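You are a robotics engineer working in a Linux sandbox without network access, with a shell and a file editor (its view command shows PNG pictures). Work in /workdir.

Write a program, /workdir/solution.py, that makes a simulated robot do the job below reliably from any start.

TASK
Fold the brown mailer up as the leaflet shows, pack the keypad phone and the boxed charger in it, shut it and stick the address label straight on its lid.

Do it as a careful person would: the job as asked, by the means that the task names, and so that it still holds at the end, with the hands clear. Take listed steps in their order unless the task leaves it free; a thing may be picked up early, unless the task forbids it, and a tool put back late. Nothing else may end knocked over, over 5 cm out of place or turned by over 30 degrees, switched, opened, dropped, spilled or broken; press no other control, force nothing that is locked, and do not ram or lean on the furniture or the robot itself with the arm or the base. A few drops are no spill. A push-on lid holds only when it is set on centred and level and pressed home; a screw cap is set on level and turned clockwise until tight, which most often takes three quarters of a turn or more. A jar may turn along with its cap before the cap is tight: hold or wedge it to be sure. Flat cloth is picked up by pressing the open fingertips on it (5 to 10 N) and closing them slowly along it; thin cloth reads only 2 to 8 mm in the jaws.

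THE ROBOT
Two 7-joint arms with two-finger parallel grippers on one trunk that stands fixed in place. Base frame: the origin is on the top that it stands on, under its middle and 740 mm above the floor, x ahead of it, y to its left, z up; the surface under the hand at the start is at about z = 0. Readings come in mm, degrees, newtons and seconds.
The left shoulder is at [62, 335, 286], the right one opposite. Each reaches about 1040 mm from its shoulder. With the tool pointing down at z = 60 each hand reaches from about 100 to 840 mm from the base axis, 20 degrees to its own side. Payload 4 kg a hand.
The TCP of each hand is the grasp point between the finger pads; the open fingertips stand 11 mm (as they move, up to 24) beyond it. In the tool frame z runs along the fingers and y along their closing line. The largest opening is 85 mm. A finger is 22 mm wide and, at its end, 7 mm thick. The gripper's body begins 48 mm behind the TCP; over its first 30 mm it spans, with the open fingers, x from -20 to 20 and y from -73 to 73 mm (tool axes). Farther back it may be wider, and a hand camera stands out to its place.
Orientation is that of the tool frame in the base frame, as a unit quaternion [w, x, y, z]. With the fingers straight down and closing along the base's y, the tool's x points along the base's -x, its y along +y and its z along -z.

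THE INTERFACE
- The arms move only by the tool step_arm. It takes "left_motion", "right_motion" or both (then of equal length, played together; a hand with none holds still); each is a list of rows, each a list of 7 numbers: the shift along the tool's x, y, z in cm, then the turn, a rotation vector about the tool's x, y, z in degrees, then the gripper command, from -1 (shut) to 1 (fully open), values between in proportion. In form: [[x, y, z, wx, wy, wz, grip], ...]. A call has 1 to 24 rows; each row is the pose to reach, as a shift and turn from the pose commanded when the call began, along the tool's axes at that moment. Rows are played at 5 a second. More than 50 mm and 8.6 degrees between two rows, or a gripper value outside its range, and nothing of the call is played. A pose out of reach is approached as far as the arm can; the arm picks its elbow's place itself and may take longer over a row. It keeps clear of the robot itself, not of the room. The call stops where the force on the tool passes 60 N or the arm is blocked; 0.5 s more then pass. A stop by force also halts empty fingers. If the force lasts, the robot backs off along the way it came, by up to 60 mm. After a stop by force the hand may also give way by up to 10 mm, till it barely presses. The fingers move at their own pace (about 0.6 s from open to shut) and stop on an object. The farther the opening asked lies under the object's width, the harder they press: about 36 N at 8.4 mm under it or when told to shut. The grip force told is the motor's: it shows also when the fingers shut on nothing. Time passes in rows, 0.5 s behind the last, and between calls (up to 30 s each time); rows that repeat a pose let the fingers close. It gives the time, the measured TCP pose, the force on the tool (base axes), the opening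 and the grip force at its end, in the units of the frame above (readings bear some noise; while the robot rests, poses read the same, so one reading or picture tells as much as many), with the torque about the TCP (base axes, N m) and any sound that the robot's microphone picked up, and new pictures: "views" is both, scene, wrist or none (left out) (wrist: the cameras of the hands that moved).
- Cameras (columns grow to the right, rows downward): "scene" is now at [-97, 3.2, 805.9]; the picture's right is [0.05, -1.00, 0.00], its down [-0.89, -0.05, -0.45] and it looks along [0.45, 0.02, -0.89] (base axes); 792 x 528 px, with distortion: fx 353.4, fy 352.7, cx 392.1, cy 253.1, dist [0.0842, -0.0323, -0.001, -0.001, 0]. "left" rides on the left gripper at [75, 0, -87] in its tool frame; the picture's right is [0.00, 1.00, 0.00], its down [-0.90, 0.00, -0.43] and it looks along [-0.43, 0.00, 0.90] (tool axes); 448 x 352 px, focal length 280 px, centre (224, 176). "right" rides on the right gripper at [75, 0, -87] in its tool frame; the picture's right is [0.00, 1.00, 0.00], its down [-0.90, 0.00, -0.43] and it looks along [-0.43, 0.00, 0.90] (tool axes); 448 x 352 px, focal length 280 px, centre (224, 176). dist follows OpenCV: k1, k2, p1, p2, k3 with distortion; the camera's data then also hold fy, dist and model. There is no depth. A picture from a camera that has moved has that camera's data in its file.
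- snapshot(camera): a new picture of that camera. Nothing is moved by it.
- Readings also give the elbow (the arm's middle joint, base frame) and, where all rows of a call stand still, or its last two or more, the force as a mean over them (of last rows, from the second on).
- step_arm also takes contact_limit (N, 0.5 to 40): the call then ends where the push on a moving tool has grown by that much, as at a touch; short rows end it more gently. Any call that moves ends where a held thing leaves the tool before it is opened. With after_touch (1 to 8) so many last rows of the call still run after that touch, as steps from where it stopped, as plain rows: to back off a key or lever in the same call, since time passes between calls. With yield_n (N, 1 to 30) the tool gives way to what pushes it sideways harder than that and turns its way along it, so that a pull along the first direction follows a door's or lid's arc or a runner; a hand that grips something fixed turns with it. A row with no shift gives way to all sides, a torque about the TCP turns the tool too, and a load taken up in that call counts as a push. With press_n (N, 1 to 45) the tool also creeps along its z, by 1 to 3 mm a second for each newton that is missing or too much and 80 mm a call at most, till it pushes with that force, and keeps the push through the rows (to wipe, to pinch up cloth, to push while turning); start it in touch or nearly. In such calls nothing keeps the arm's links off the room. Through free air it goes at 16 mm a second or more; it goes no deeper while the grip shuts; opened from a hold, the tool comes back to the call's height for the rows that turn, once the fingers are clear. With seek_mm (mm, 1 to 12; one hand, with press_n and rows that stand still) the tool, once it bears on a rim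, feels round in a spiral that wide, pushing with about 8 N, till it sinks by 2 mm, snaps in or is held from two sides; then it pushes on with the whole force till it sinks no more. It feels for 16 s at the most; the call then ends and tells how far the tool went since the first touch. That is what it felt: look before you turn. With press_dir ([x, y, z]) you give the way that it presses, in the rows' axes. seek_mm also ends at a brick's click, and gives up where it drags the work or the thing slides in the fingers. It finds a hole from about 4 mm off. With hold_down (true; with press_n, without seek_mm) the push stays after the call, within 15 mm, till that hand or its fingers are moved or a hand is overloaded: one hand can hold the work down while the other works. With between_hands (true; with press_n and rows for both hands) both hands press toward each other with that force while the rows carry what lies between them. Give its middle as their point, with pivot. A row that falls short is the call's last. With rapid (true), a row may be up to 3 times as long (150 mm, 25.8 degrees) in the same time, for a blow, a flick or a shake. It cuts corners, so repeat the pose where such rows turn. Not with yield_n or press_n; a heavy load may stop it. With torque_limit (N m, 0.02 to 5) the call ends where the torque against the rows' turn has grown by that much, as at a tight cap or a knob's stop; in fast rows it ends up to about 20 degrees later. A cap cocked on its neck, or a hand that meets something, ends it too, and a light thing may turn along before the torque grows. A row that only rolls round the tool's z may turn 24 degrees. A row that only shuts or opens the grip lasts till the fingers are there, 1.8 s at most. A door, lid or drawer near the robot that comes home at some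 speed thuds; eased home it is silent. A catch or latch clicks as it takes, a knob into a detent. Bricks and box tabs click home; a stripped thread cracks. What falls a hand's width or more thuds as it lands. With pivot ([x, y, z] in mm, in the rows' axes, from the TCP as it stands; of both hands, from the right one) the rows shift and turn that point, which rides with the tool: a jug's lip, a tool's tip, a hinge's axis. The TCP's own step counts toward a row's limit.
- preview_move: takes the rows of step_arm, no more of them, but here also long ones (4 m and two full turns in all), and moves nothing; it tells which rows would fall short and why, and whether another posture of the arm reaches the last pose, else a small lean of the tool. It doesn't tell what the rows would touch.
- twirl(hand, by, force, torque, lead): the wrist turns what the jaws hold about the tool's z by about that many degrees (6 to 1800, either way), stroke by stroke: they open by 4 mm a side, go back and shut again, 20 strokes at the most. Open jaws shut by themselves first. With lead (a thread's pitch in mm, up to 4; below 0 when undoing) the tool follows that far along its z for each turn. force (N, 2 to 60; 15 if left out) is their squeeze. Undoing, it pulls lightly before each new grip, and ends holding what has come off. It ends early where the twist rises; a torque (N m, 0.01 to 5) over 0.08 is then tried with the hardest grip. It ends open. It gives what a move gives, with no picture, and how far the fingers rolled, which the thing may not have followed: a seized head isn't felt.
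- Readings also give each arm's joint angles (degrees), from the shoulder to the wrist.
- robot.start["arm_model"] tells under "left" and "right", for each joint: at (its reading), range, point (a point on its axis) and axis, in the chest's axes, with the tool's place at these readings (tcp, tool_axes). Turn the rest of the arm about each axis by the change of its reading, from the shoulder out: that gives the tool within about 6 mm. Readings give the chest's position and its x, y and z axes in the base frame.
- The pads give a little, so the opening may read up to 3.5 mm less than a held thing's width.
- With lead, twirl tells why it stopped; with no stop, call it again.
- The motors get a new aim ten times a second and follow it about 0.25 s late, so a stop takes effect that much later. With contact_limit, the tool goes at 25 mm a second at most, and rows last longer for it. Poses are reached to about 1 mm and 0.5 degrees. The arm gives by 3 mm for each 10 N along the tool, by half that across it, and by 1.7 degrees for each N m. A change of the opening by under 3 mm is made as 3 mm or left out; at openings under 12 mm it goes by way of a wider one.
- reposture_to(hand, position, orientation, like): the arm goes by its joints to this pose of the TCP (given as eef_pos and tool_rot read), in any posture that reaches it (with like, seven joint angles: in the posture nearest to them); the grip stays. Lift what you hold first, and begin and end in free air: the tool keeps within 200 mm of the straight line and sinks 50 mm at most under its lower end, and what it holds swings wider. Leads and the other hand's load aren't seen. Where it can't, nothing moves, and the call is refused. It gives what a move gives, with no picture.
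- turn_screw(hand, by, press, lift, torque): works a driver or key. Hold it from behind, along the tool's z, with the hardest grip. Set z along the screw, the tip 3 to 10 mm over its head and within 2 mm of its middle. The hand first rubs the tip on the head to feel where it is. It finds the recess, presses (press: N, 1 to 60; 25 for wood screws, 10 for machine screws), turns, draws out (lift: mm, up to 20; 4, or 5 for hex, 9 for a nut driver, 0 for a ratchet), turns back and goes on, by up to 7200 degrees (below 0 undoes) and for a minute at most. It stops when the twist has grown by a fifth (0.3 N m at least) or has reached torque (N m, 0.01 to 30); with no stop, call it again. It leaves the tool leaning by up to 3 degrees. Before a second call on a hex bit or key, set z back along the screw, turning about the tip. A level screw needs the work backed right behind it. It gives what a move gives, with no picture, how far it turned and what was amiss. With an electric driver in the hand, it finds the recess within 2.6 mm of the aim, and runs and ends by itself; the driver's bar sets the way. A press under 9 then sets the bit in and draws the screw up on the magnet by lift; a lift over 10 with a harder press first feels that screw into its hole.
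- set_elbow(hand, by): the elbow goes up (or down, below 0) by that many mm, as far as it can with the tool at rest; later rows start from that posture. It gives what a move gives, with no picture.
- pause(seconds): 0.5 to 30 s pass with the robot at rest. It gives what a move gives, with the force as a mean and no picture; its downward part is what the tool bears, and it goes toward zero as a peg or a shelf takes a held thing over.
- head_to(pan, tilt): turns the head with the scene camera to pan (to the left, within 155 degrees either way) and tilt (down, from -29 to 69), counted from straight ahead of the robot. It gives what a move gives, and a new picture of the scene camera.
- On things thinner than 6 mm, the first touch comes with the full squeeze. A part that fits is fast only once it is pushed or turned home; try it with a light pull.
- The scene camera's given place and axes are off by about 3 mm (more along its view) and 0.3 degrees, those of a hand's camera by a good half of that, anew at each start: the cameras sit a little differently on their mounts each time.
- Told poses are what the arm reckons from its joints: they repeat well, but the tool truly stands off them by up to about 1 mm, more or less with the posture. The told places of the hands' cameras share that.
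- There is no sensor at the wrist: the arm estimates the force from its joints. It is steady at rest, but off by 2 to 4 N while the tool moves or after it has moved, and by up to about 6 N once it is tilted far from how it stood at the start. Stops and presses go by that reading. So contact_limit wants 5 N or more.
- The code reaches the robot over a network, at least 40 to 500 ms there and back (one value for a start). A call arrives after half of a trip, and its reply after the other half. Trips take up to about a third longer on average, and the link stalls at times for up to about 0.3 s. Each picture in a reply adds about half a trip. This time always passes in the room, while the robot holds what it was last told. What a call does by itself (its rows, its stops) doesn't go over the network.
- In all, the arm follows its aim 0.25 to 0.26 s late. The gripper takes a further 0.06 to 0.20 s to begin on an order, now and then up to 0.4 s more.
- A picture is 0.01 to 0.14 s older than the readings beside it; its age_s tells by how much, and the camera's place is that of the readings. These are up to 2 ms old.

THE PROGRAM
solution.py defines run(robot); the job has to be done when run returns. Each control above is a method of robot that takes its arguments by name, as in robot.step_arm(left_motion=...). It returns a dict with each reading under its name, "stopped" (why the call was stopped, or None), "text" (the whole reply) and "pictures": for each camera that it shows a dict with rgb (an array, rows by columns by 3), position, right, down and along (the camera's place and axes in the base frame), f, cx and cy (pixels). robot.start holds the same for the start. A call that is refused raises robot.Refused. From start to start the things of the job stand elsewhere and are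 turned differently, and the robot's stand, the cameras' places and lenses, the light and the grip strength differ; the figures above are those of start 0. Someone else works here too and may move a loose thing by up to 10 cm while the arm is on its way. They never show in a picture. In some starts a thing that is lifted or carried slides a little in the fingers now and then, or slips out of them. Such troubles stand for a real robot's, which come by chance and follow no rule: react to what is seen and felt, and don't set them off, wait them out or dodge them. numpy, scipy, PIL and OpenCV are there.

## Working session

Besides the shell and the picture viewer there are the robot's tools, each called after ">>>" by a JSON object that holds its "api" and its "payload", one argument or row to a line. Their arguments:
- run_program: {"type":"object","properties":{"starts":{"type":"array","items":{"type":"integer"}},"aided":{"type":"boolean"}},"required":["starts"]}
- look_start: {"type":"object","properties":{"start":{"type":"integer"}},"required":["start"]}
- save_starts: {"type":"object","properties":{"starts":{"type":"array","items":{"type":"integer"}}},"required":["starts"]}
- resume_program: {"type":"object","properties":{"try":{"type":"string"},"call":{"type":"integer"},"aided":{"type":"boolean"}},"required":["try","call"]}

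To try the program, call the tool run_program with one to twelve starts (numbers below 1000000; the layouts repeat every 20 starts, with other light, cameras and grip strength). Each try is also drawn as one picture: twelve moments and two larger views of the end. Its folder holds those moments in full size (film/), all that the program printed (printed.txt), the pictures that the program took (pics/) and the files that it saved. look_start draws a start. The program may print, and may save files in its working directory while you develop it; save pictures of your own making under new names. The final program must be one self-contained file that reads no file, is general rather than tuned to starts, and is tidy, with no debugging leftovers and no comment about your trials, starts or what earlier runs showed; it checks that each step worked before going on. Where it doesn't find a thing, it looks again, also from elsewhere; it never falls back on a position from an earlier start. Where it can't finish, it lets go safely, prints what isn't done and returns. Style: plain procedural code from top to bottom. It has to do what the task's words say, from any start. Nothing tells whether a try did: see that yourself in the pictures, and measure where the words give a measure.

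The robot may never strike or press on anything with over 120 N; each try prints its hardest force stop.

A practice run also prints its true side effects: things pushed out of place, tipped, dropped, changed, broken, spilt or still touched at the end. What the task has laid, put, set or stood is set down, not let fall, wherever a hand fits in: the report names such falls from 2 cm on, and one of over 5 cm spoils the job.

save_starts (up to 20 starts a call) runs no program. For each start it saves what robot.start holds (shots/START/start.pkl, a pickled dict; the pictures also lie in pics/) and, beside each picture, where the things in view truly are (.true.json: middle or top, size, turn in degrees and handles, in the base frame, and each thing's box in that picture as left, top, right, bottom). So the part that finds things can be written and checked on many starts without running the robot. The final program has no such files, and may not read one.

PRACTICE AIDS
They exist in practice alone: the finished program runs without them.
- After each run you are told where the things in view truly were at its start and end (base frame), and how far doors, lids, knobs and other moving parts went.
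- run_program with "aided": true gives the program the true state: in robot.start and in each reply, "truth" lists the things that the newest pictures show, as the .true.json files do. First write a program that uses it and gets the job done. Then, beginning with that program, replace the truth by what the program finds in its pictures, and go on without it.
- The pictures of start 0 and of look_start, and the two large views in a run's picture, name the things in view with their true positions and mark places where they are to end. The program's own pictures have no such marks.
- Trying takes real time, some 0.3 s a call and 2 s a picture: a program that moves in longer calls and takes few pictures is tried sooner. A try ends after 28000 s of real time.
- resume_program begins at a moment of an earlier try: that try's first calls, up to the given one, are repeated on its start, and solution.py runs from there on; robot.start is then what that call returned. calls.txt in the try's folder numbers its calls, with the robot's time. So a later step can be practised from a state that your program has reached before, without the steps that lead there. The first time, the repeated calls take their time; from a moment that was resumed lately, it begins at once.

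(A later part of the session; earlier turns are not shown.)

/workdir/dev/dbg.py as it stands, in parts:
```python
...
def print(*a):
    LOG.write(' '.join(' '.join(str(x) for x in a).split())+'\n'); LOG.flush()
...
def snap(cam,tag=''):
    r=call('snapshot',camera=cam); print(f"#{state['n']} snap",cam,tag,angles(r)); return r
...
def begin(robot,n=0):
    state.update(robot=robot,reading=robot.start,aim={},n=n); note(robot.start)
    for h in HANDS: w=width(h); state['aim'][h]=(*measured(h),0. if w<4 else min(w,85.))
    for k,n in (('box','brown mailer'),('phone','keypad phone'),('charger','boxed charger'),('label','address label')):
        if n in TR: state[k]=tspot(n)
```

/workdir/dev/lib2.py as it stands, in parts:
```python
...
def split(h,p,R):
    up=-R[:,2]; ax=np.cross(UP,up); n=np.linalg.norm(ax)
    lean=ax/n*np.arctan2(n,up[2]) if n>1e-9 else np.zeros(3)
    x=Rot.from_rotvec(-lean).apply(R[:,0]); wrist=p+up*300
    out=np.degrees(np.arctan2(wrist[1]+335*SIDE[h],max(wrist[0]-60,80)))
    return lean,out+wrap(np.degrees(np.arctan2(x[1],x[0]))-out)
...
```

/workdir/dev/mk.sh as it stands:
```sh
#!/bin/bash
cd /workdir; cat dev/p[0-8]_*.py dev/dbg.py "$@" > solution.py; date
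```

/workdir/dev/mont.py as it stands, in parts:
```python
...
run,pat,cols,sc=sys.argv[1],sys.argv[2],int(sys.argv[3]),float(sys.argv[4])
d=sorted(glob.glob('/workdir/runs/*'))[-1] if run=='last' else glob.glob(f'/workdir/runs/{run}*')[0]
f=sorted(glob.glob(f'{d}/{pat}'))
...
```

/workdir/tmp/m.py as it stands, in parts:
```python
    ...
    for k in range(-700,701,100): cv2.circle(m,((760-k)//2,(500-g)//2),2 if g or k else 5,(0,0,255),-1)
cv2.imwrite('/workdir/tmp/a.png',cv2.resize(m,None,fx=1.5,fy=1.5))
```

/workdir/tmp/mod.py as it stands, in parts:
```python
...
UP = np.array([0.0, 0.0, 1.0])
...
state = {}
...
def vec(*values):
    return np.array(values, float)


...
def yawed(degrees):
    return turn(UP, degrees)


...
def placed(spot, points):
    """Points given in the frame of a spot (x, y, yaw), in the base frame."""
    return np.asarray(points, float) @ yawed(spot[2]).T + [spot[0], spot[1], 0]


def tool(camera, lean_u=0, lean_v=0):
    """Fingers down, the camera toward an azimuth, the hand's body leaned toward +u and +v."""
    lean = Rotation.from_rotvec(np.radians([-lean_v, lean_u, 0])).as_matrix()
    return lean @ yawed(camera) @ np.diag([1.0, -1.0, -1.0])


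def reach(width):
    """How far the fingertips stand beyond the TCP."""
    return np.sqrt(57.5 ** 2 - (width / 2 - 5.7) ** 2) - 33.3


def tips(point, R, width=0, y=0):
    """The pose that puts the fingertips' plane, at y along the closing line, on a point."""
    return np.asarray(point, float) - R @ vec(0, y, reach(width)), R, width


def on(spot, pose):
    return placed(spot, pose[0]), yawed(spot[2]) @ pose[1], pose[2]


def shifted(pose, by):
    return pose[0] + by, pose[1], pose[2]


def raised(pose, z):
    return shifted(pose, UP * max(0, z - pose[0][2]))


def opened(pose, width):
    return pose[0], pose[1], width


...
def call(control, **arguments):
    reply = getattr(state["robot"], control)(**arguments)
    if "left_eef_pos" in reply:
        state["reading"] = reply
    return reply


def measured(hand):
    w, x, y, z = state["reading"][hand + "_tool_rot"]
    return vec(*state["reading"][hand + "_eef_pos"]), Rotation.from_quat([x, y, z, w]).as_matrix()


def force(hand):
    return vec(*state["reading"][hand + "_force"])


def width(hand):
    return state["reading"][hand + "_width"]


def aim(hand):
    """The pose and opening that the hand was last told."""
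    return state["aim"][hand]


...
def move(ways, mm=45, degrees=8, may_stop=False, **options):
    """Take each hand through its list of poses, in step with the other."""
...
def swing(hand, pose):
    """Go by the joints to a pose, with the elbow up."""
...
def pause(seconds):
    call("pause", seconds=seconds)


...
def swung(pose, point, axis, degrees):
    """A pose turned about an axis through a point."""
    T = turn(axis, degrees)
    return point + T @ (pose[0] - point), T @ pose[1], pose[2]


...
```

```bash
cd /workdir && cat > dev/e22.py <<'EOF'
def lab(tag,cam='right'):
    call('snapshot',camera=cam); e=TR['address label']; f=TR.get('label feeder',{}); print('   label',tag,e['centre'],e['yaw'],e['tilt'],e['foot_top_z'],'feeder',f.get('centre'),f.get('tilt'))
def brief(h,tag):
    p,R=measured(h); p=p+R[:,2]*reach(width(h)); b=state['box']; B=yawed(b[2])
    print(tag,B.T@(p-[b[0],b[1],0]),'F',B.T@force(h),'w',width(h))
def pulls(h,cam,dirs,limit=11):
    p0,R0,_=aim(h); B=yawed(state['box'][2])
    for name,d in dirs:
        for k in range(1,8):
            move({h:[(p0+B@vec(*d)*4*k,R0,0.)]},mm=4,may_stop=True)
            if np.linalg.norm(force(h))>limit: break
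        brief(h,name+str(k)); lab(name,cam)
        if k==7: return
        move({h:[(p0,R0,0.)]},mm=10,may_stop=True)
DIRS=(('up',(0,0,1)),('out',(0,-1,0)),('side',(-1,0,0)),('down',(0,0,-1)))
def run(robot):
    begin(robot); state['mat']=(436,84,0); L=state['label']; state['box']=L
    e={397.7:0,320.0:1,407.1:2,333.0:3,313.4:4,401.6:5}[robot.start['pictures']['scene']['f']]; print('EXP',e)
    if e<3:
        h='left'; R=tool(90,-90,0); P=lambda x,y,z,w: on(L,tips([x,y,z],R,w))
        swing('right',(vec(430,-420,190),tool(0,0,-45),0))
        swing(h,P(-100,-36,150,30))
        x=(-33,-5,25)[e]
        move({h:[P(-100,-36,75,30),P(x,-36,75,30)]},mm=20); lab('around'); brief(h,'around')
        move({h:[P(x,-36,75,0)]},may_stop=True); lab('shut'); brief(h,'shut'); print('CALL',state['n'])
        pulls(h,'right',DIRS)
        move({h:[opened(aim(h),30)]},may_stop=True); lab('open'); brief(h,'open'); snap(h)
    else:
        h='right'; R=tool(0,0,-20); x=(40,0,0)[e-3]
        def P(y,z,w,R=R):
            fwd=R[:,1]*np.sign(R[1,1]); return on(L,tips(vec(x,y,z)+fwd*w/2,R,w))
        swing(h,raised(P(-58,62,60),200))
        swing('left',(vec(420,20,250),tool(0,0,30),0))
        move({h:[raised(P(-58,62,60),110),P(-58,62,60)],'left':[(vec(430,-90,130),tool(0,0,62),85)]})
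        move({h:[P(*s) for s in ((-42,62,60),(-39,68,50),(-35,74,30),(-29,78,16),(-24,81,13))]},mm=3,may_stop=True)
        move({h:[P(-18.5,82,0)]},may_stop=True); lab('shut','left'); brief(h,'shut'); print('CALL',state['n'])
        if e==3: pulls(h,'left',(('up',(0,0,1)),('back',(0,.7,.7)),('in',(-.7,0,.7))))
        if e==4:
            piv=placed(L,[0,-15.3,75]); ax=yawed(L[2])@vec(-1,0,0); p=aim(h)
            for a in (15,30,45,60,70):
                move({h:[swung(p,piv,ax,a)]},mm=10,may_stop=True); brief(h,f'rot{a}')
            lab('rot','left')
            pulls(h,'left',(('back',(0,.9,.4)),('up',(0,0,1))))
        if e==5:
            piv=placed(L,[0,-15.3,75]); p=aim(h)
            for a in (3,6,10):
                move({h:[swung(p,piv,[0,0,1],a)]},mm=10,may_stop=True); brief(h,f'twist{a}')
            lab('twist','left'); move({h:[p]},may_stop=True)
            for a in (3,6,10):
                move({h:[swung(p,piv,yawed(L[2])@vec(0,1,0),a)]},mm=10,may_stop=True); brief(h,f'roll{a}')
            lab('roll','left'); move({h:[p]},may_stop=True)
        move({h:[opened(aim(h),30)]},may_stop=True); lab('open','left'); brief(h,'open')
        move({h:[shifted(aim(h),-aim(h)[1][:,2]*40)]},mm=10,may_stop=True); lab('away','left'); brief(h,'away')
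EOF
dev/mk.sh dev/e22.py; cat > dev/prn.sh <<'EOF'
#!/bin/bash
for d in $(ls -d /workdir/runs/* | tail -$1); do echo "== $d"; cat $d/log.txt | grep -v ' swing ' | cut -c1-200 | sed -E 's/(L|R)(FE|BE|OW)=(89|90) //g; s/(L|R)(IW|WT)=(8[0-9]|9[0-9]) //g; s/FW=90 //' | tail -${2:-1000}; done; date
EOF
chmod +x dev/prn.sh
```

```text
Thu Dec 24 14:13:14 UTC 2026
```

>>> {"api": "run_program", "payload": {
  "starts": [1,21,41,61,81,101],
  "aided": true
}}

```text
start 1: the program ran to its end; ended at 23 s after 17 calls; force stops 0; side effects: post label is still touched; picture: runs/043_start1/film.png
truly, at the start (base frame, mm): brown mailer middle [349.0, 45.0, 2.0], turned 157.0 degrees; keypad phone middle [338.0, 489.0, 8.0], turned 8.0 degrees; brown mailer inside top [347.0, 42.0, 3.0], turned 157.0 degrees; boxed charger middle [409.0, 345.0, 12.0], turned 83.0 degrees; address label middle [433.0, -237.0, 75.0], turned -90.0 degrees; brown mailer back wall middle [315.0, -33.0, 2.0], turned to -0.0 degrees (shut 90.0, open 0.0); brown mailer left back ear middle [425.0, -79.0, 2.0], turned to 0.0 degrees (shut 90.0, open 0.0); brown mailer left outer wall middle [469.0, -6.0, 2.0], turned to -0.0 degrees (shut 90.0, open 0.0); brown mailer front wall middle [382.0, 124.0, 2.0], turned to 0.0 degrees (shut 90.0, open 0.0); brown mailer left wall top middle [501.0, -19.0, 2.0], turned to 0.0 degrees (shut 90.0, open 0.0); brown mailer left front ear middle [491.0, 76.0, 2.0], turned to -0.0 degrees (shut 90.0, open 0.0); brown mailer lid middle [282.0, -111.0, 2.0], turned to -0.0 degrees (shut 90.0, open 0.0); brown mailer left lid wing middle [384.0, -154.0, 2.0], turned to 0.0 degrees (shut 90.0, open 0.0); brown mailer left inner wall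 middle [532.0, -33.0, 2.0], turned to 0.0 degrees (shut 90.0, open 0.0); brown mailer right back ear middle [207.0, 15.0, 2.0], turned to 0.0 degrees (shut 90.0, open 0.0); leaflet middle [641.0, 465.0, 133.0], turned -90.0 degrees
truly, at the end (base frame, mm): brown mailer middle [349.0, 45.0, 2.0], turned 157.0 degrees; keypad phone middle [338.0, 489.0, 8.0], turned 8.0 degrees; brown mailer inside top [347.0, 42.0, 3.0], turned 157.0 degrees; boxed charger middle [409.0, 345.0, 12.0], turned 83.0 degrees; address label middle [433.0, -235.0, 84.0], turned -89.0 degrees; brown mailer left lid wing middle [384.0, -154.0, 2.0], turned to 0.0 degrees (shut 90.0, open 0.0); label feeder middle [470.0, -237.0, 38.0], turned -90.0 degrees; brown mailer left back ear middle [425.0, -79.0, 2.0], turned to 0.0 degrees (shut 90.0, open 0.0); brown mailer lid middle [282.0, -111.0, 2.0], turned to -0.0 degrees (shut 90.0, open 0.0); brown mailer tuck flap middle [251.0, -184.0, 2.0], turned to -0.0 degrees (shut 90.0, open 0.0); brown mailer back wall middle [315.0, -33.0, 2.0], turned to -0.0 degrees (shut 90.0, open 0.0); brown mailer left outer wall middle [469.0, -6.0, 2.0], turned to -0.0 degrees (shut 90.0, open 0.0); brown mailer left wall top middle [501.0, -19.0, 2.0], turned to 0.0 degrees (shut 90.0, open 0.0); brown mailer left inner wall middle [532.0, -33.0, 2.0], turned to 0.0 degrees (shut 90.0, open 0.0); brown mailer right lid wing middle [181.0, -67.0, 2.0], turned to 0.0 degrees (shut 90.0, open 0.0); wide plug middle [376.0, -602.0, 4.0], turned -90.0 degrees
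truly, parts that move: brown mailer back wall turns from 90 (shut) to 0 (open) degrees: -0 at the start, -0 to -0 on the way, -0 at the end; brown mailer left back ear turns from 90 (shut) to 0 (open) degrees: 0 at the start, 0 to 0 on the way, 0 at the end; brown mailer left outer wall turns from 90 (shut) to 0 (open) degrees: -0 at the start, -0 to -0 on the way, -0 at the end; brown mailer front wall turns from 90 (shut) to 0 (open) degrees: 0 at the start, 0 to 0 on the way, 0 at the end; brown mailer left wall top turns from 90 (shut) to 0 (open) degrees: 0 at the start, 0 to 0 on the way, 0 at the end; brown mailer left front ear turns from 90 (shut) to 0 (open) degrees: -0 at the start, -0 to -0 on the way, -0 at the end; brown mailer lid turns from 90 (shut) to 0 (open) degrees: -0 at the start, -0 to -0 on the way, -0 at the end; brown mailer left lid wing turns from 90 (shut) to 0 (open) degrees: 0 at the start, 0 to 0 on the way, 0 at the end

start 21: the program ran to its end; ended at 35 s after 22 calls; force stops 0; side effects: none; picture: runs/043_start21/film.png
truly, at the start (base frame, mm): brown mailer middle [349.0, 45.0, 2.0], turned 157.0 degrees; keypad phone middle [338.0, 489.0, 8.0], turned 8.0 degrees; brown mailer inside top [347.0, 42.0, 3.0], turned 157.0 degrees; boxed charger middle [409.0, 345.0, 12.0], turned 83.0 degrees; address label middle [433.0, -237.0, 75.0], turned -90.0 degrees; leaflet middle [641.0, 465.0, 133.0], turned -90.0 degrees; brown mailer left back ear middle [425.0, -79.0, 2.0], turned to 0.0 degrees (shut 90.0, open 0.0); brown mailer back wall middle [315.0, -33.0, 2.0], turned to -0.0 degrees (shut 90.0, open 0.0); brown mailer left lid wing middle [384.0, -154.0, 2.0], turned to 0.0 degrees (shut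 90.0, open 0.0); brown mailer lid middle [282.0, -111.0, 2.0], turned to -0.0 degrees (shut 90.0, open 0.0); brown mailer left outer wall middle [469.0, -6.0, 2.0], turned to -0.0 degrees (shut 90.0, open 0.0); brown mailer left wall top middle [501.0, -19.0, 2.0], turned to 0.0 degrees (shut 90.0, open 0.0); label feeder middle [470.0, -237.0, 38.0], turned -90.0 degrees; brown mailer front wall middle [382.0, 124.0, 2.0], turned to 0.0 degrees (shut 90.0, open 0.0); brown mailer left inner wall middle [532.0, -33.0, 2.0], turned to 0.0 degrees (shut 90.0, open 0.0); brown mailer right front ear middle [273.0, 169.0, 2.0], turned to -0.0 degrees (shut 90.0, open 0.0)
truly, at the end (base frame, mm): brown mailer middle [346.0, 48.0, 2.0], turned 155.0 degrees; keypad phone middle [338.0, 489.0, 8.0], turned 8.0 degrees; brown mailer inside top [344.0, 44.0, 3.0], turned 155.0 degrees; boxed charger middle [409.0, 345.0, 12.0], turned 83.0 degrees; address label middle [413.0, -235.0, 75.0], turned -89.0 degrees; brown mailer left lid wing middle [375.0, -153.0, 2.0], turned to -0.0 degrees (shut 90.0, open 0.0); label feeder middle [450.0, -234.0, 38.0], turned -89.0 degrees; brown mailer tuck flap middle [242.0, -179.0, 2.0], turned to 0.0 degrees (shut 90.0, open 0.0); brown mailer lid middle [275.0, -106.0, 2.0], turned to -0.0 degrees (shut 90.0, open 0.0); brown mailer back wall middle [310.0, -30.0, 2.0], turned to 0.0 degrees (shut 90.0, open 0.0); brown mailer left outer wall middle [464.0, -7.0, 2.0], turned to 0.0 degrees (shut 90.0, open 0.0); brown mailer left wall top middle [495.0, -21.0, 2.0], turned to -0.0 degrees (shut 90.0, open 0.0); brown mailer left inner wall middle [527.0, -35.0, 2.0], turned to -0.0 degrees (shut 90.0, open 0.0); brown mailer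 right lid wing middle [175.0, -61.0, 2.0], turned to 0.0 degrees (shut 90.0, open 0.0); wide plug middle [376.0, -602.0, 4.0], turned -90.0 degrees; loan phone middle [559.0, -638.0, 68.0], turned -90.0 degrees
truly, parts that move: brown mailer left back ear turns from 90 (shut) to 0 (open) degrees: 0 at the start, 0 to 0 on the way, 0 at the end; brown mailer back wall turns from 90 (shut) to 0 (open) degrees: -0 at the start, -0 to -0 on the way, 0 at the end; brown mailer left lid wing turns from 90 (shut) to 0 (open) degrees: 0 at the start, 0 to 0 on the way, -0 at the end; brown mailer lid turns from 90 (shut) to 0 (open) degrees: -0 at the start, -0 to -0 on the way, -0 at the end; brown mailer left outer wall turns from 90 (shut) to 0 (open) degrees: -0 at the start, -0 to -0 on the way, 0 at the end; brown mailer left wall top turns from 90 (shut) to 0 (open) degrees: 0 at the start, 0 to 0 on the way, -0 at the end; brown mailer front wall turns from 90 (shut) to 0 (open) degrees: 0 at the start, 0 to 0 on the way, 0 at the end; brown mailer left inner wall turns from 90 (shut) to 0 (open) degrees: 0 at the start, 0 to 0 on the way, -0 at the end

start 41: the program ran to its end; ended at 37 s after 21 calls; force stops 0; side effects: post label is still touched; picture: runs/043_start41/film.png
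truly, at the start (base frame, mm): brown mailer middle [349.0, 45.0, 2.0], turned 157.0 degrees; keypad phone middle [338.0, 489.0, 8.0], turned 8.0 degrees; brown mailer inside top [347.0, 42.0, 3.0], turned 157.0 degrees; boxed charger middle [409.0, 345.0, 12.0], turned 83.0 degrees; address label middle [433.0, -237.0, 75.0], turned -90.0 degrees; leaflet middle [641.0, 465.0, 133.0], turned -90.0 degrees; brown mailer back wall middle [315.0, -33.0, 2.0], turned to -0.0 degrees (shut 90.0, open 0.0); brown mailer left outer wall middle [469.0, -6.0, 2.0], turned to -0.0 degrees (shut 90.0, open 0.0); brown mailer left back ear middle [425.0, -79.0, 2.0], turned to 0.0 degrees (shut 90.0, open 0.0); brown mailer front wall middle [382.0, 124.0, 2.0], turned to 0.0 degrees (shut 90.0, open 0.0); brown mailer left wall top middle [501.0, -19.0, 2.0], turned to 0.0 degrees (shut 90.0, open 0.0); brown mailer left front ear middle [491.0, 76.0, 2.0], turned to -0.0 degrees (shut 90.0, open 0.0); brown mailer lid middle [282.0, -110.0, 2.0], turned to -0.0 degrees (shut 90.0, open 0.0); brown mailer left lid wing middle [384.0, -154.0, 2.0], turned to 0.0 degrees (shut 90.0, open 0.0); brown mailer left inner wall middle [532.0, -33.0, 2.0], turned to 0.0 degrees (shut 90.0, open 0.0); brown mailer right back ear middle [207.0, 15.0, 2.0], turned to 0.0 degrees (shut 90.0, open 0.0)
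truly, at the end (base frame, mm): brown mailer middle [349.0, 45.0, 2.0], turned 157.0 degrees; keypad phone middle [338.0, 489.0, 8.0], turned 8.0 degrees; brown mailer inside top [347.0, 42.0, 3.0], turned 157.0 degrees; boxed charger middle [409.0, 345.0, 12.0], turned 83.0 degrees; address label middle [398.0, -245.0, 70.0], turned -90.0 degrees; label feeder middle [469.0, -239.0, 38.0], turned -88.0 degrees; brown mailer left lid wing middle [384.0, -154.0, 2.0], turned to 0.0 degrees (shut 90.0, open 0.0); brown mailer tuck flap middle [251.0, -184.0, 2.0], turned to -0.0 degrees (shut 90.0, open 0.0); brown mailer lid middle [282.0, -110.0, 2.0], turned to -0.0 degrees (shut 90.0, open 0.0); brown mailer left back ear middle [425.0, -79.0, 2.0], turned to 0.0 degrees (shut 90.0, open 0.0); brown mailer back wall middle [315.0, -33.0, 2.0], turned to -0.0 degrees (shut 90.0, open 0.0); brown mailer left outer wall middle [469.0, -6.0, 2.0], turned to -0.0 degrees (shut 90.0, open 0.0); brown mailer right lid wing middle [181.0, -67.0, 2.0], turned to 0.0 degrees (shut 90.0, open 0.0); wide plug middle [376.0, -602.0, 4.0], turned -90.0 degrees; brown mailer left wall top middle [501.0, -19.0, 2.0], turned to 0.0 degrees (shut 90.0, open 0.0); brown mailer left inner wall middle [532.0, -33.0, 2.0], turned to 0.0 degrees (shut 90.0, open 0.0)
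truly, parts that move: brown mailer back wall turns from 90 (shut) to 0 (open) degrees: -0 at the start, -0 to -0 on the way, -0 at the end; brown mailer left outer wall turns from 90 (shut) to 0 (open) degrees: -0 at the start, -0 to -0 on the way, -0 at the end; brown mailer left back ear turns from 90 (shut) to 0 (open) degrees: 0 at the start, 0 to 0 on the way, 0 at the end; brown mailer front wall turns from 90 (shut) to 0 (open) degrees: 0 at the start, 0 to 0 on the way, 0 at the end; brown mailer left wall top turns from 90 (shut) to 0 (open) degrees: 0 at the start, 0 to 0 on the way, 0 at the end; brown mailer left front ear turns from 90 (shut) to 0 (open) degrees: -0 at the start, -0 to -0 on the way, -0 at the end; brown mailer lid turns from 90 (shut) to 0 (open) degrees: -0 at the start, -0 to -0 on the way, -0 at the end; brown mailer left lid wing turns from 90 (shut) to 0 (open) degrees: 0 at the start, 0 to 0 on the way, 0 at the end

start 61: the program ran to its end; ended at 40 s after 22 calls; force stops 0; side effects: post label is still touched; picture: runs/043_start61/film.png
truly, at the start (base frame, mm): brown mailer middle [349.0, 45.0, 2.0], turned 157.0 degrees; keypad phone middle [338.0, 489.0, 8.0], turned 8.0 degrees; brown mailer inside top [347.0, 42.0, 3.0], turned 157.0 degrees; boxed charger middle [409.0, 345.0, 12.0], turned 83.0 degrees; address label middle [433.0, -237.0, 75.0], turned -90.0 degrees; brown mailer left outer wall middle [469.0, -6.0, 2.0], turned to -0.0 degrees (shut 90.0, open 0.0); brown mailer left wall top middle [501.0, -19.0, 2.0], turned to 0.0 degrees (shut 90.0, open 0.0); brown mailer left back ear middle [425.0, -79.0, 2.0], turned to 0.0 degrees (shut 90.0, open 0.0); brown mailer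 left inner wall middle [532.0, -33.0, 2.0], turned to 0.0 degrees (shut 90.0, open 0.0); brown mailer left front ear middle [491.0, 76.0, 2.0], turned to -0.0 degrees (shut 90.0, open 0.0); brown mailer back wall middle [315.0, -33.0, 2.0], turned to -0.0 degrees (shut 90.0, open 0.0); brown mailer left lid wing middle [384.0, -154.0, 2.0], turned to 0.0 degrees (shut 90.0, open 0.0); label feeder middle [470.0, -237.0, 38.0], turned -90.0 degrees; brown mailer front wall middle [382.0, 124.0, 2.0], turned to 0.0 degrees (shut 90.0, open 0.0); brown mailer lid middle [282.0, -111.0, 2.0], turned to -0.0 degrees (shut 90.0, open 0.0); brown mailer right back ear middle [207.0, 15.0, 2.0], turned to 0.0 degrees (shut 90.0, open 0.0)
truly, at the end (base frame, mm): brown mailer middle [349.0, 45.0, 2.0], turned 157.0 degrees; keypad phone middle [338.0, 489.0, 8.0], turned 8.0 degrees; brown mailer inside top [347.0, 42.0, 3.0], turned 157.0 degrees; boxed charger middle [409.0, 345.0, 12.0], turned 83.0 degrees; address label middle [417.0, -237.0, 116.0], turned -90.0 degrees; brown mailer left back ear middle [425.0, -79.0, 2.0], turned to 0.0 degrees (shut 90.0, open 0.0); label feeder middle [470.0, -237.0, 38.0], turned -89.0 degrees; brown mailer left lid wing middle [384.0, -154.0, 2.0], turned to 0.0 degrees (shut 90.0, open 0.0); brown mailer left outer wall middle [469.0, -6.0, 2.0], turned to -0.0 degrees (shut 90.0, open 0.0); brown mailer left wall top middle [501.0, -19.0, 2.0], turned to 0.0 degrees (shut 90.0, open 0.0); brown mailer left inner wall middle [532.0, -33.0, 2.0], turned to 0.0 degrees (shut 90.0, open 0.0); brown mailer back wall middle [315.0, -33.0, 2.0], turned to -0.0 degrees (shut 90.0, open 0.0); brown mailer lid middle [282.0, -111.0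, 2.0], turned to -0.0 degrees (shut 90.0, open 0.0); brown mailer left front ear middle [491.0, 76.0, 2.0], turned to -0.0 degrees (shut 90.0, open 0.0); brown mailer tuck flap middle [251.0, -184.0, 2.0], turned to -0.0 degrees (shut 90.0, open 0.0); brown mailer front wall middle [382.0, 124.0, 2.0], turned to 0.0 degrees (shut 90.0, open 0.0)
truly, parts that move: brown mailer left outer wall turns from 90 (shut) to 0 (open) degrees: -0 at the start, -0 to -0 on the way, -0 at the end; brown mailer left wall top turns from 90 (shut) to 0 (open) degrees: 0 at the start, 0 to 0 on the way, 0 at the end; brown mailer left back ear turns from 90 (shut) to 0 (open) degrees: 0 at the start, 0 to 0 on the way, 0 at the end; brown mailer left inner wall turns from 90 (shut) to 0 (open) degrees: 0 at the start, 0 to 0 on the way, 0 at the end; brown mailer left front ear turns from 90 (shut) to 0 (open) degrees: -0 at the start, -0 to -0 on the way, -0 at the end; brown mailer back wall turns from 90 (shut) to 0 (open) degrees: -0 at the start, -0 to -0 on the way, -0 at the end; brown mailer left lid wing turns from 90 (shut) to 0 (open) degrees: 0 at the start, 0 to 0 on the way, 0 at the end; brown mailer front wall turns from 90 (shut) to 0 (open) degrees: 0 at the start, 0 to 0 on the way, 0 at the end

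start 81: the program ran to its end; ended at 50 s after 24 calls; force stops 0; side effects: none; picture: runs/043_start81/film.png
truly, at the start (base frame, mm): brown mailer middle [349.0, 45.0, 2.0], turned 157.0 degrees; keypad phone middle [338.0, 489.0, 8.0], turned 8.0 degrees; brown mailer inside top [347.0, 42.0, 3.0], turned 157.0 degrees; boxed charger middle [409.0, 345.0, 12.0], turned 83.0 degrees; address label middle [433.0, -237.0, 75.0], turned -90.0 degrees; brown mailer back wall middle [315.0, -33.0, 2.0], turned to -0.0 degrees (shut 90.0, open 0.0); brown mailer left back ear middle [425.0, -79.0, 2.0], turned to 0.0 degrees (shut 90.0, open 0.0); brown mailer left outer wall middle [469.0, -6.0, 2.0], turned to -0.0 degrees (shut 90.0, open 0.0); brown mailer lid middle [282.0, -111.0, 2.0], turned to -0.0 degrees (shut 90.0, open 0.0); brown mailer left lid wing middle [384.0, -154.0, 2.0], turned to 0.0 degrees (shut 90.0, open 0.0); leaflet middle [641.0, 465.0, 133.0], turned -90.0 degrees; brown mailer left wall top middle [501.0, -19.0, 2.0], turned to 0.0 degrees (shut 90.0, open 0.0); brown mailer front wall middle [382.0, 124.0, 2.0], turned to 0.0 degrees (shut 90.0, open 0.0); brown mailer left inner wall middle [532.0, -33.0, 2.0], turned to 0.0 degrees (shut 90.0, open 0.0); brown mailer left front ear middle [491.0, 76.0, 2.0], turned to -0.0 degrees (shut 90.0, open 0.0); brown mailer right back ear middle [207.0, 15.0, 2.0], turned to 0.0 degrees (shut 90.0, open 0.0)
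truly, at the end (base frame, mm): brown mailer middle [349.0, 45.0, 2.0], turned 157.0 degrees; keypad phone middle [338.0, 489.0, 8.0], turned 8.0 degrees; brown mailer inside top [347.0, 42.0, 3.0], turned 157.0 degrees; boxed charger middle [409.0, 345.0, 12.0], turned 83.0 degrees; address label middle [433.0, -237.0, 75.0], turned -89.0 degrees; label feeder middle [470.0, -237.0, 38.0], turned -89.0 degrees; brown mailer left back ear middle [425.0, -79.0, 2.0], turned to 0.0 degrees (shut 90.0, open 0.0); brown mailer left lid wing middle [384.0, -154.0, 2.0], turned to 0.0 degrees (shut 90.0, open 0.0); brown mailer left outer wall middle [469.0, -6.0, 2.0], turned to -0.0 degrees (shut 90.0, open 0.0); brown mailer left inner wall middle [532.0, -33.0, 2.0], turned to 0.0 degrees (shut 90.0, open 0.0); brown mailer back wall middle [315.0, -33.0, 2.0], turned to -0.0 degrees (shut 90.0, open 0.0); brown mailer lid middle [282.0, -111.0, 2.0], turned to -0.0 degrees (shut 90.0, open 0.0); brown mailer left front ear middle [491.0, 76.0, 2.0], turned to -0.0 degrees (shut 90.0, open 0.0); brown mailer tuck flap middle [251.0, -184.0, 2.0], turned to -0.0 degrees (shut 90.0, open 0.0); brown mailer front wall middle [382.0, 124.0, 2.0], turned to 0.0 degrees (shut 90.0, open 0.0); brown mailer right back ear middle [207.0, 15.0, 2.0], turned to 0.0 degrees (shut 90.0, open 0.0)
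truly, parts that move: brown mailer back wall turns from 90 (shut) to 0 (open) degrees: -0 at the start, -0 to -0 on the way, -0 at the end; brown mailer left back ear turns from 90 (shut) to 0 (open) degrees: 0 at the start, 0 to 0 on the way, 0 at the end; brown mailer left outer wall turns from 90 (shut) to 0 (open) degrees: -0 at the start, -0 to -0 on the way, -0 at the end; brown mailer lid turns from 90 (shut) to 0 (open) degrees: -0 at the start, -0 to -0 on the way, -0 at the end; brown mailer left lid wing turns from 90 (shut) to 0 (open) degrees: 0 at the start, 0 to 0 on the way, 0 at the end; brown mailer left wall top turns from 90 (shut) to 0 (open) degrees: 0 at the start, 0 to 0 on the way, 0 at the end; brown mailer front wall turns from 90 (shut) to 0 (open) degrees: 0 at the start, 0 to 0 on the way, 0 at the end; brown mailer left inner wall turns from 90 (shut) to 0 (open) degrees: 0 at the start, 0 to 0 on the way, 0 at the end

start 101: the program ran to its end; ended at 41 s after 20 calls; force stops 0; side effects: none; picture: runs/043_start101/film.png
truly, at the start (base frame, mm): brown mailer middle [349.0, 45.0, 2.0], turned 157.0 degrees; keypad phone middle [338.0, 489.0, 8.0], turned 8.0 degrees; brown mailer inside top [347.0, 42.0, 3.0], turned 157.0 degrees; boxed charger middle [409.0, 345.0, 12.0], turned 83.0 degrees; address label middle [433.0, -237.0, 75.0], turned -90.0 degrees; leaflet middle [641.0, 465.0, 133.0], turned -90.0 degrees; brown mailer back wall middle [315.0, -33.0, 2.0], turned to -0.0 degrees (shut 90.0, open 0.0); brown mailer left outer wall middle [469.0, -6.0, 2.0], turned to -0.0 degrees (shut 90.0, open 0.0); brown mailer left back ear middle [425.0, -79.0, 2.0], turned to 0.0 degrees (shut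 90.0, open 0.0); brown mailer front wall middle [382.0, 124.0, 2.0], turned to 0.0 degrees (shut 90.0, open 0.0); brown mailer left wall top middle [501.0, -19.0, 2.0], turned to 0.0 degrees (shut 90.0, open 0.0); brown mailer left front ear middle [491.0, 76.0, 2.0], turned to -0.0 degrees (shut 90.0, open 0.0); brown mailer lid middle [282.0, -111.0, 2.0], turned to -0.0 degrees (shut 90.0, open 0.0); brown mailer left lid wing middle [384.0, -154.0, 2.0], turned to 0.0 degrees (shut 90.0, open 0.0); brown mailer left inner wall middle [532.0, -33.0, 2.0], turned to 0.0 degrees (shut 90.0, open 0.0); brown mailer right back ear middle [207.0, 15.0, 2.0], turned to 0.0 degrees (shut 90.0, open 0.0)
truly, at the end (base frame, mm): brown mailer middle [349.0, 45.0, 2.0], turned 157.0 degrees; keypad phone middle [338.0, 489.0, 8.0], turned 8.0 degrees; brown mailer inside top [347.0, 42.0, 3.0], turned 157.0 degrees; boxed charger middle [409.0, 345.0, 12.0], turned 83.0 degrees; address label middle [433.0, -237.0, 75.0], turned -90.0 degrees; brown mailer left back ear middle [425.0, -79.0, 2.0], turned to 0.0 degrees (shut 90.0, open 0.0); label feeder middle [470.0, -237.0, 38.0], turned -90.0 degrees; brown mailer left lid wing middle [384.0, -154.0, 2.0], turned to 0.0 degrees (shut 90.0, open 0.0); brown mailer left outer wall middle [469.0, -6.0, 2.0], turned to -0.0 degrees (shut 90.0, open 0.0); brown mailer left wall top middle [501.0, -19.0, 2.0], turned to 0.0 degrees (shut 90.0, open 0.0); brown mailer left inner wall middle [532.0, -33.0, 2.0], turned to 0.0 degrees (shut 90.0, open 0.0); brown mailer back wall middle [315.0, -33.0, 2.0], turned to -0.0 degrees (shut 90.0, open 0.0); brown mailer lid middle [282.0, -111.0, 2.0], turned to -0.0 degrees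 (shut 90.0, open 0.0); brown mailer tuck flap middle [251.0, -184.0, 2.0], turned to -0.0 degrees (shut 90.0, open 0.0); brown mailer left front ear middle [491.0, 76.0, 2.0], turned to -0.0 degrees (shut 90.0, open 0.0); brown mailer front wall middle [382.0, 124.0, 2.0], turned to 0.0 degrees (shut 90.0, open 0.0)
truly, parts that move: brown mailer back wall turns from 90 (shut) to 0 (open) degrees: -0 at the start, -0 to -0 on the way, -0 at the end; brown mailer left outer wall turns from 90 (shut) to 0 (open) degrees: -0 at the start, -0 to -0 on the way, -0 at the end; brown mailer left back ear turns from 90 (shut) to 0 (open) degrees: 0 at the start, 0 to 0 on the way, 0 at the end; brown mailer front wall turns from 90 (shut) to 0 (open) degrees: 0 at the start, 0 to 0 on the way, 0 at the end; brown mailer left wall top turns from 90 (shut) to 0 (open) degrees: 0 at the start, 0 to 0 on the way, 0 at the end; brown mailer left front ear turns from 90 (shut) to 0 (open) degrees: -0 at the start, -0 to -0 on the way, -0 at the end; brown mailer lid turns from 90 (shut) to 0 (open) degrees: -0 at the start, -0 to -0 on the way, -0 at the end; brown mailer left lid wing turns from 90 (shut) to 0 (open) degrees: 0 at the start, 0 to 0 on the way, 0 at the end
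```

```bash
cd /workdir && dev/prn.sh 6
```

```text
== /workdir/runs/043_start1
EXP 0
label around [433.0, -237.0, 75.0] -90.0 0 [74.0, 76.0] feeder [470.0, -237.0, 38.0] 0
around [-32.8 -36. 74.5] F [-1.4 0.6 -2.6] w 29.7
label shut [433.0, -237.0, 75.0] -90.0 0 [74.0, 76.0] feeder [470.0, -237.0, 38.0] 0
shut [-32.2 -35.8 75.2] F [ 0.3 1.3 -3.4] w 0.3
CALL 6
up7 [-33.5 -35.9 103.1] F [-0.9 -0.6 -3.6] w 0.3
label up [430.0, -235.0, 92.0] -92.0 17 [75.0, 110.0] feeder [470.0, -237.0, 38.0] 0
label open [433.0, -235.0, 84.0] -89.0 10 [75.0, 93.0] feeder [470.0, -237.0, 38.0] 0
open [-34. -35.8 103.1] F [-0.8 -0.5 -3.5] w 30.1
#17 snap left | [349.0, 45.0, 2.0] 157.0 t0
== /workdir/runs/043_start101
EXP 5
label shut [433.0, -237.0, 89.0] -90.0 0 [74.0, 105.0] feeder [470.0, -237.0, 38.0] 0
shut [ -0. -18.3 82.4] F [-0.5 1.5 1.7] w 0.4
CALL 6
twist3 [ -0.1 -18.3 82.5] F [-2.1 -0.8 0.2] w 1.2
twist6 [ -0.1 -18.3 82.6] F [-2.7 -0.5 0.2] w 2.0
twist10 [ -0.1 -18.3 82.6] F [-3. -1.1 1.6] w 3.6
label twist [433.0, -237.0, 89.0] -90.0 0 [74.0, 105.0] feeder [470.0, -237.0, 38.0] 0
roll3 [ -0.1 -18.1 82.3] F [-1.8 0.5 0.8] w 0.8
roll6 [ -0.2 -18.2 82.4] F [-2. 3.6 0.3] w 1.2
roll10 [ -0.5 -18.1 82.2] F [-3.5 0.5 2.7] w 1.6
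label roll [433.0, -237.0, 89.0] -90.0 0 [74.0, 105.0] feeder [470.0, -237.0, 38.0] 0
label open [433.0, -237.0, 85.0] -90.0 0 [74.0, 96.0] feeder [470.0, -237.0, 38.0] 0
open [ 0.1 -18.3 82.6] F [0.5 0.8 0.1] w 30.0
label away [433.0, -237.0, 75.0] -90.0 0 [74.0, 76.0] feeder [470.0, -237.0, 38.0] 0
away [ -0.4 -33.3 120.4] F [ 1.2 -0. -0.8] w 30.0
== /workdir/runs/043_start21
EXP 1
label around [433.0, -237.0, 75.0] -90.0 0 [74.0, 76.0] feeder [470.0, -237.0, 38.0] 0
around [ -4.7 -36.4 74.4] F [-1. -1.8 3.3] w 29.7
label shut [433.0, -237.0, 75.0] -90.0 0 [74.0, 76.0] feeder [470.0, -237.0, 38.0] 0
shut [ -4.5 -36.1 75.2] F [-0. -2.6 4.5] w 0.3
CALL 6
up3 [ -6.5 -34.8 78.9] F [ 3.3 2. -10.6] w 0.7
label up [434.0, -236.0, 78.0] -90.0 2 [77.0, 80.0] feeder [470.0, -236.0, 39.0] 2
out7 [ -6.9 -56.5 75.2] F [-0.7 7.1 -1. ] w 0.3
label out [413.0, -235.0, 75.0] -89.0 0 [74.0, 76.0] feeder [450.0, -234.0, 38.0] 0
label open [413.0, -235.0, 75.0] -89.0 0 [74.0, 76.0] feeder [450.0, -234.0, 38.0] 0
open [ -7.4 -56.5 75.1] F [-0.6 -3. 3. ] w 30.0
#22 snap left | [346.0, 48.0, 2.0] 155.0 t0
== /workdir/runs/043_start41
EXP 2
label around [433.0, -239.0, 75.0] -89.0 0 [74.0, 76.0] feeder [470.0, -238.0, 38.0] 0
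around [ 19.1 -35.8 73.9] F [-14. -5.1 2.1] w 29.9
label shut [432.0, -242.0, 79.0] -89.0 8 [74.0, 83.0] feeder [469.0, -239.0, 38.0] 0
shut [ 22.6 -36. 75.3] F [-8.9 -4.8 0.8] w 0.5
CALL 6
up2 [ 24.4 -35.7 80.4] F [ -1. -2.9 -12.5] w 0.5
label up [432.0, -244.0, 83.0] -89.0 12 [72.0, 93.0] feeder [470.0, -239.0, 39.0] 2
out7 [ 24.9 -63.9 74.8] F [ 0.6 -0. -1.8] w 0.5
label out [404.0, -244.0, 75.0] -89.0 8 [66.0, 83.0] feeder [469.0, -239.0, 38.0] 0
label open [398.0, -245.0, 70.0] -90.0 36 [40.0, 100.0] feeder [469.0, -239.0, 38.0] 0
open [ 24.5 -64.4 74.9] F [ 0.5 -0.1 -1.9] w 29.9
#21 snap left | [349.0, 45.0, 2.0] 157.0 t0
== /workdir/runs/043_start61
EXP 3
label shut [433.0, -237.0, 89.0] -90.0 0 [74.0, 105.0] feeder [470.0, -237.0, 38.0] 0
shut [ 40.4 -18.4 83. ] F [ 0.3 -1. 4.3] w 0.4
CALL 6
up2 [ 40.4 -16.8 86. ] F [ -3.4 5.3 -12.4] w 0.4
label up [434.0, -237.0, 92.0] -90.0 1 [76.0, 108.0] feeder [470.0, -237.0, 39.0] 1
back7 [ 39.7 1.3 102.4] F [-0.4 0.3 1.8] w 0.4
label back [452.0, -237.0, 100.0] -90.0 24 [75.0, 124.0] feeder [470.0, -237.0, 38.0] 0
label open [438.0, -237.0, 97.0] -90.0 19 [75.0, 119.0] feeder [470.0, -237.0, 38.0] 0
open [ 39.6 1.2 102.7] F [-0.6 -0.3 2. ] w 29.9
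label away [417.0, -237.0, 116.0] -90.0 60 [75.0, 157.0] feeder [470.0, -237.0, 38.0] 0
away [ 39.6 -13.2 140. ] F [0.1 0.4 2.7] w 29.9
== /workdir/runs/043_start81
EXP 4
label shut [433.0, -237.0, 89.0] -90.0 0 [74.0, 105.0] feeder [470.0, -237.0, 38.0] 0
shut [ 0.2 -18.4 82.6] F [ 1.6 -1.3 2. ] w 0.4
CALL 6
rot15 [ -0. -16.7 83.5] F [ 0.7 -2.3 3. ] w 0.4
rot30 [ -0.3 -14.6 83.1] F [ 0.6 -1.7 1.6] w 0.4
rot45 [ -0.4 -12.7 82.9] F [-1.6 -1.9 1.6] w 0.4
rot60 [ -0.5 -11.1 82. ] F [-3.1 -0.7 -0.7] w 0.4
rot70 [-0.4 -9.8 80.9] F [-2.8 -1.4 -0.4] w 0.4
label rot [433.0, -237.0, 85.0] -90.0 0 [74.0, 96.0] feeder [470.0, -237.0, 38.0] 0
back2 [-0.5 -9.1 82.1] F [ -1. -13.1 -1.9] w 0.4
label back [434.0, -237.0, 86.0] -90.0 1 [76.0, 97.0] feeder [470.0, -237.0, 38.0] 1
up2 [-0.6 -9.2 82.8] F [ -4.5 0.4 -14.2] w 0.4
label up [434.0, -237.0, 87.0] -89.0 1 [76.0, 98.0] feeder [470.0, -237.0, 38.0] 1
label open [433.0, -237.0, 90.0] -89.0 0 [74.0, 105.0] feeder [470.0, -237.0, 38.0] 0
open [ -0. -10.3 85.2] F [-2.8 -3.3 6.8] w 30.4
label away [433.0, -237.0, 75.0] -89.0 0 [74.0, 76.0] feeder [470.0, -237.0, 38.0] 0
away [ -0.3 20.4 106.8] F [-0.2 -0.1 -2. ] w 30.0
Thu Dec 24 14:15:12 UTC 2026
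```

```bash
cd /workdir && cat > tmp/mm.py <<'EOF'
import cv2,numpy as np,glob,sys
# mm.py cols scale crop run:cam:idx,idx ...
cols,sc=int(sys.argv[1]),float(sys.argv[2]); crop=None if sys.argv[3]=='-' else [int(x) for x in sys.argv[3].split(',')]
ims=[]
for a in sys.argv[4:]:
    run,cam,idx=a.split(':',2); d=sorted(glob.glob(f'/workdir/runs/{run}'))[-1]
    f=sorted(glob.glob(f'{d}/pics/*_{cam}.png'))
    f=[f[int(i)] for i in idx.split(',')] if ':' not in idx else f[slice(*[int(x) if x else None for x in idx.split(':')])]
    for x in f:
        im=cv2.imread(x)
        if crop: im=im[crop[1]:crop[3],crop[0]:crop[2]]
        im=cv2.convertScaleAbs(im,alpha=min(2.2,200/max(1,np.percentile(im,95))))
        im=cv2.resize(im,None,fx=sc,fy=sc,interpolation=cv2.INTER_CUBIC if sc>1 else cv2.INTER_AREA)
        if ims and im.shape!=ims[0].shape: im=cv2.resize(im,ims[0].shape[1::-1])
        cv2.putText(im,x.split('/')[-3][-7:]+' '+x.split('/')[-1][:-4],(4,14),0,0.45,(0,255,255),1); ims.append(im)
while len(ims)%cols: ims.append(ims[0]*0)
cv2.imwrite('/workdir/tmp/a.png',np.vstack([np.hstack(ims[i:i+cols]) for i in range(0,len(ims),cols)]))
EOF
python3 tmp/mm.py 5 1.1 60,0,360,280 043_start1:right:1: 043_start1:left:-1 043_start41:right:1: 043_start61:left:1:
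```

```text
(no output)
```

View /workdir/tmp/a.png

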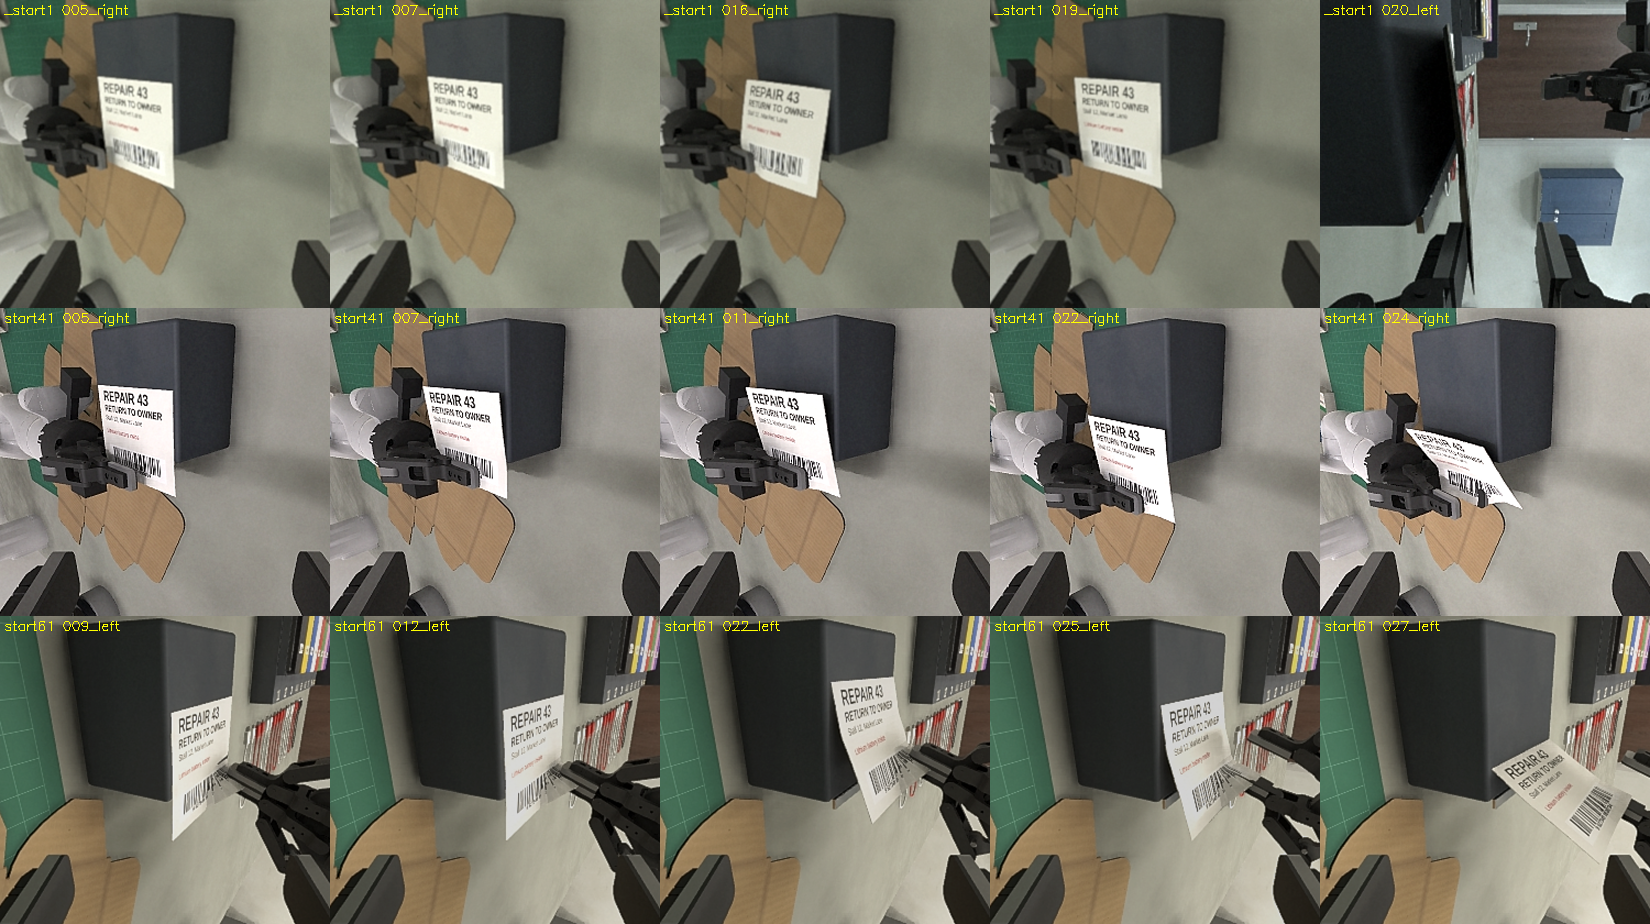

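```bash
cd /workdir && cat > dev/e23.py <<'EOF'
def lab(tag,cam='right'):
    call('snapshot',camera=cam); e=TR['address label']; f=TR.get('label feeder',{}); print('   label',tag,e['centre'],e['yaw'],e['tilt'],e['foot_top_z'],'feeder',f.get('centre'),f.get('tilt'))
def brief(h,tag):
    p,R=measured(h); p=p+R[:,2]*reach(width(h)); b=state['box']; B=yawed(b[2])
    print(tag,B.T@(p-[b[0],b[1],0]),'F',B.T@(force(h)-state.get('F0',0)),'w',width(h))
def pull(h,cam,f):
    for k in (1,2,3,4,5,6,8,10,14,20):
        move({h:[f(k)]},mm=3,may_stop=True); brief(h,str(k))
        if np.linalg.norm(force(h)-state['F0'])>13: break
    lab('end',cam); pause(2); brief(h,'waited'); lab('waited',cam)
def run(robot):
    begin(robot); state['mat']=(436,84,0); L=state['label']; state['box']=L; B=yawed(L[2])
    e={397.7:0,320.0:1,407.1:2,333.0:3,313.4:4,401.6:5}[robot.start['pictures']['scene']['f']]; print('EXP',e)
    if e==5:
        h='left'; R=tool(90,-90,0); P=lambda x,y,z,w: on(L,tips([x,y,z],R,w))
        swing('right',(vec(430,-420,190),tool(0,0,-45),0))
        swing(h,P(-100,-36,150,30)); x=-33
        move({h:[P(-100,-36,75,30),P(x,-36,75,30)]},mm=20)
        move({h:[P(x,-36,75,0)]},may_stop=True); lab('shut'); brief(h,'shut'); print('CALL',state['n']); state['F0']=force(h)
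        p=aim(h); pull(h,'right',lambda k:shifted(p,UP*k*1.2))
    else:
        h='right'; lean=40 if e==4 else 20; R=tool(0,0,-lean); x=42
        def P(y,z,w,R=R):
            fwd=R[:,1]*np.sign(R[1,1]); return on(L,tips(vec(x,y,z)+fwd*w/2,R,w))
        swing(h,raised(P(-58,62,60),200))
        swing('left',(vec(420,20,250),tool(0,0,30),0))
        move({h:[raised(P(-58,62,60),110),P(-58,62,60)],'left':[(vec(430,-90,130),tool(0,0,62),85)]})
        if e==4:
            move({h:[P(*s) for s in ((-42,62,60),(-36,68,50),(-31,73,30),(-27,77,16))]},mm=3,may_stop=True)
            move({h:[P(-22,82.5,0)]},may_stop=True)
        else:
            move({h:[P(*s) for s in ((-42,62,60),(-39,68,50),(-35,74,30),(-29,78,16),(-24,81,13))]},mm=3,may_stop=True)
            move({h:[P(-18.5,82,0)]},may_stop=True)
        lab('shut','left'); brief(h,'shut'); print('CALL',state['n']); state['F0']=force(h); p=aim(h)
        if e in (0,4): pull(h,'left',lambda k:shifted(p,UP*k*1.2))
        if e==1: pull(h,'left',lambda k:shifted(p,B@vec(0,.7,.7)*k*1.2))
        if e==2: pull(h,'left',lambda k:shifted(p,B@vec(0,-.7,.7)*k*1.2))
        if e==3: pull(h,'left',lambda k:swung(p,placed(L,[-55,0,75]),B@vec(0,-1,0),k*.75))
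EOF
dev/mk.sh dev/e23.py
```

```text
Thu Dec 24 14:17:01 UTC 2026
```

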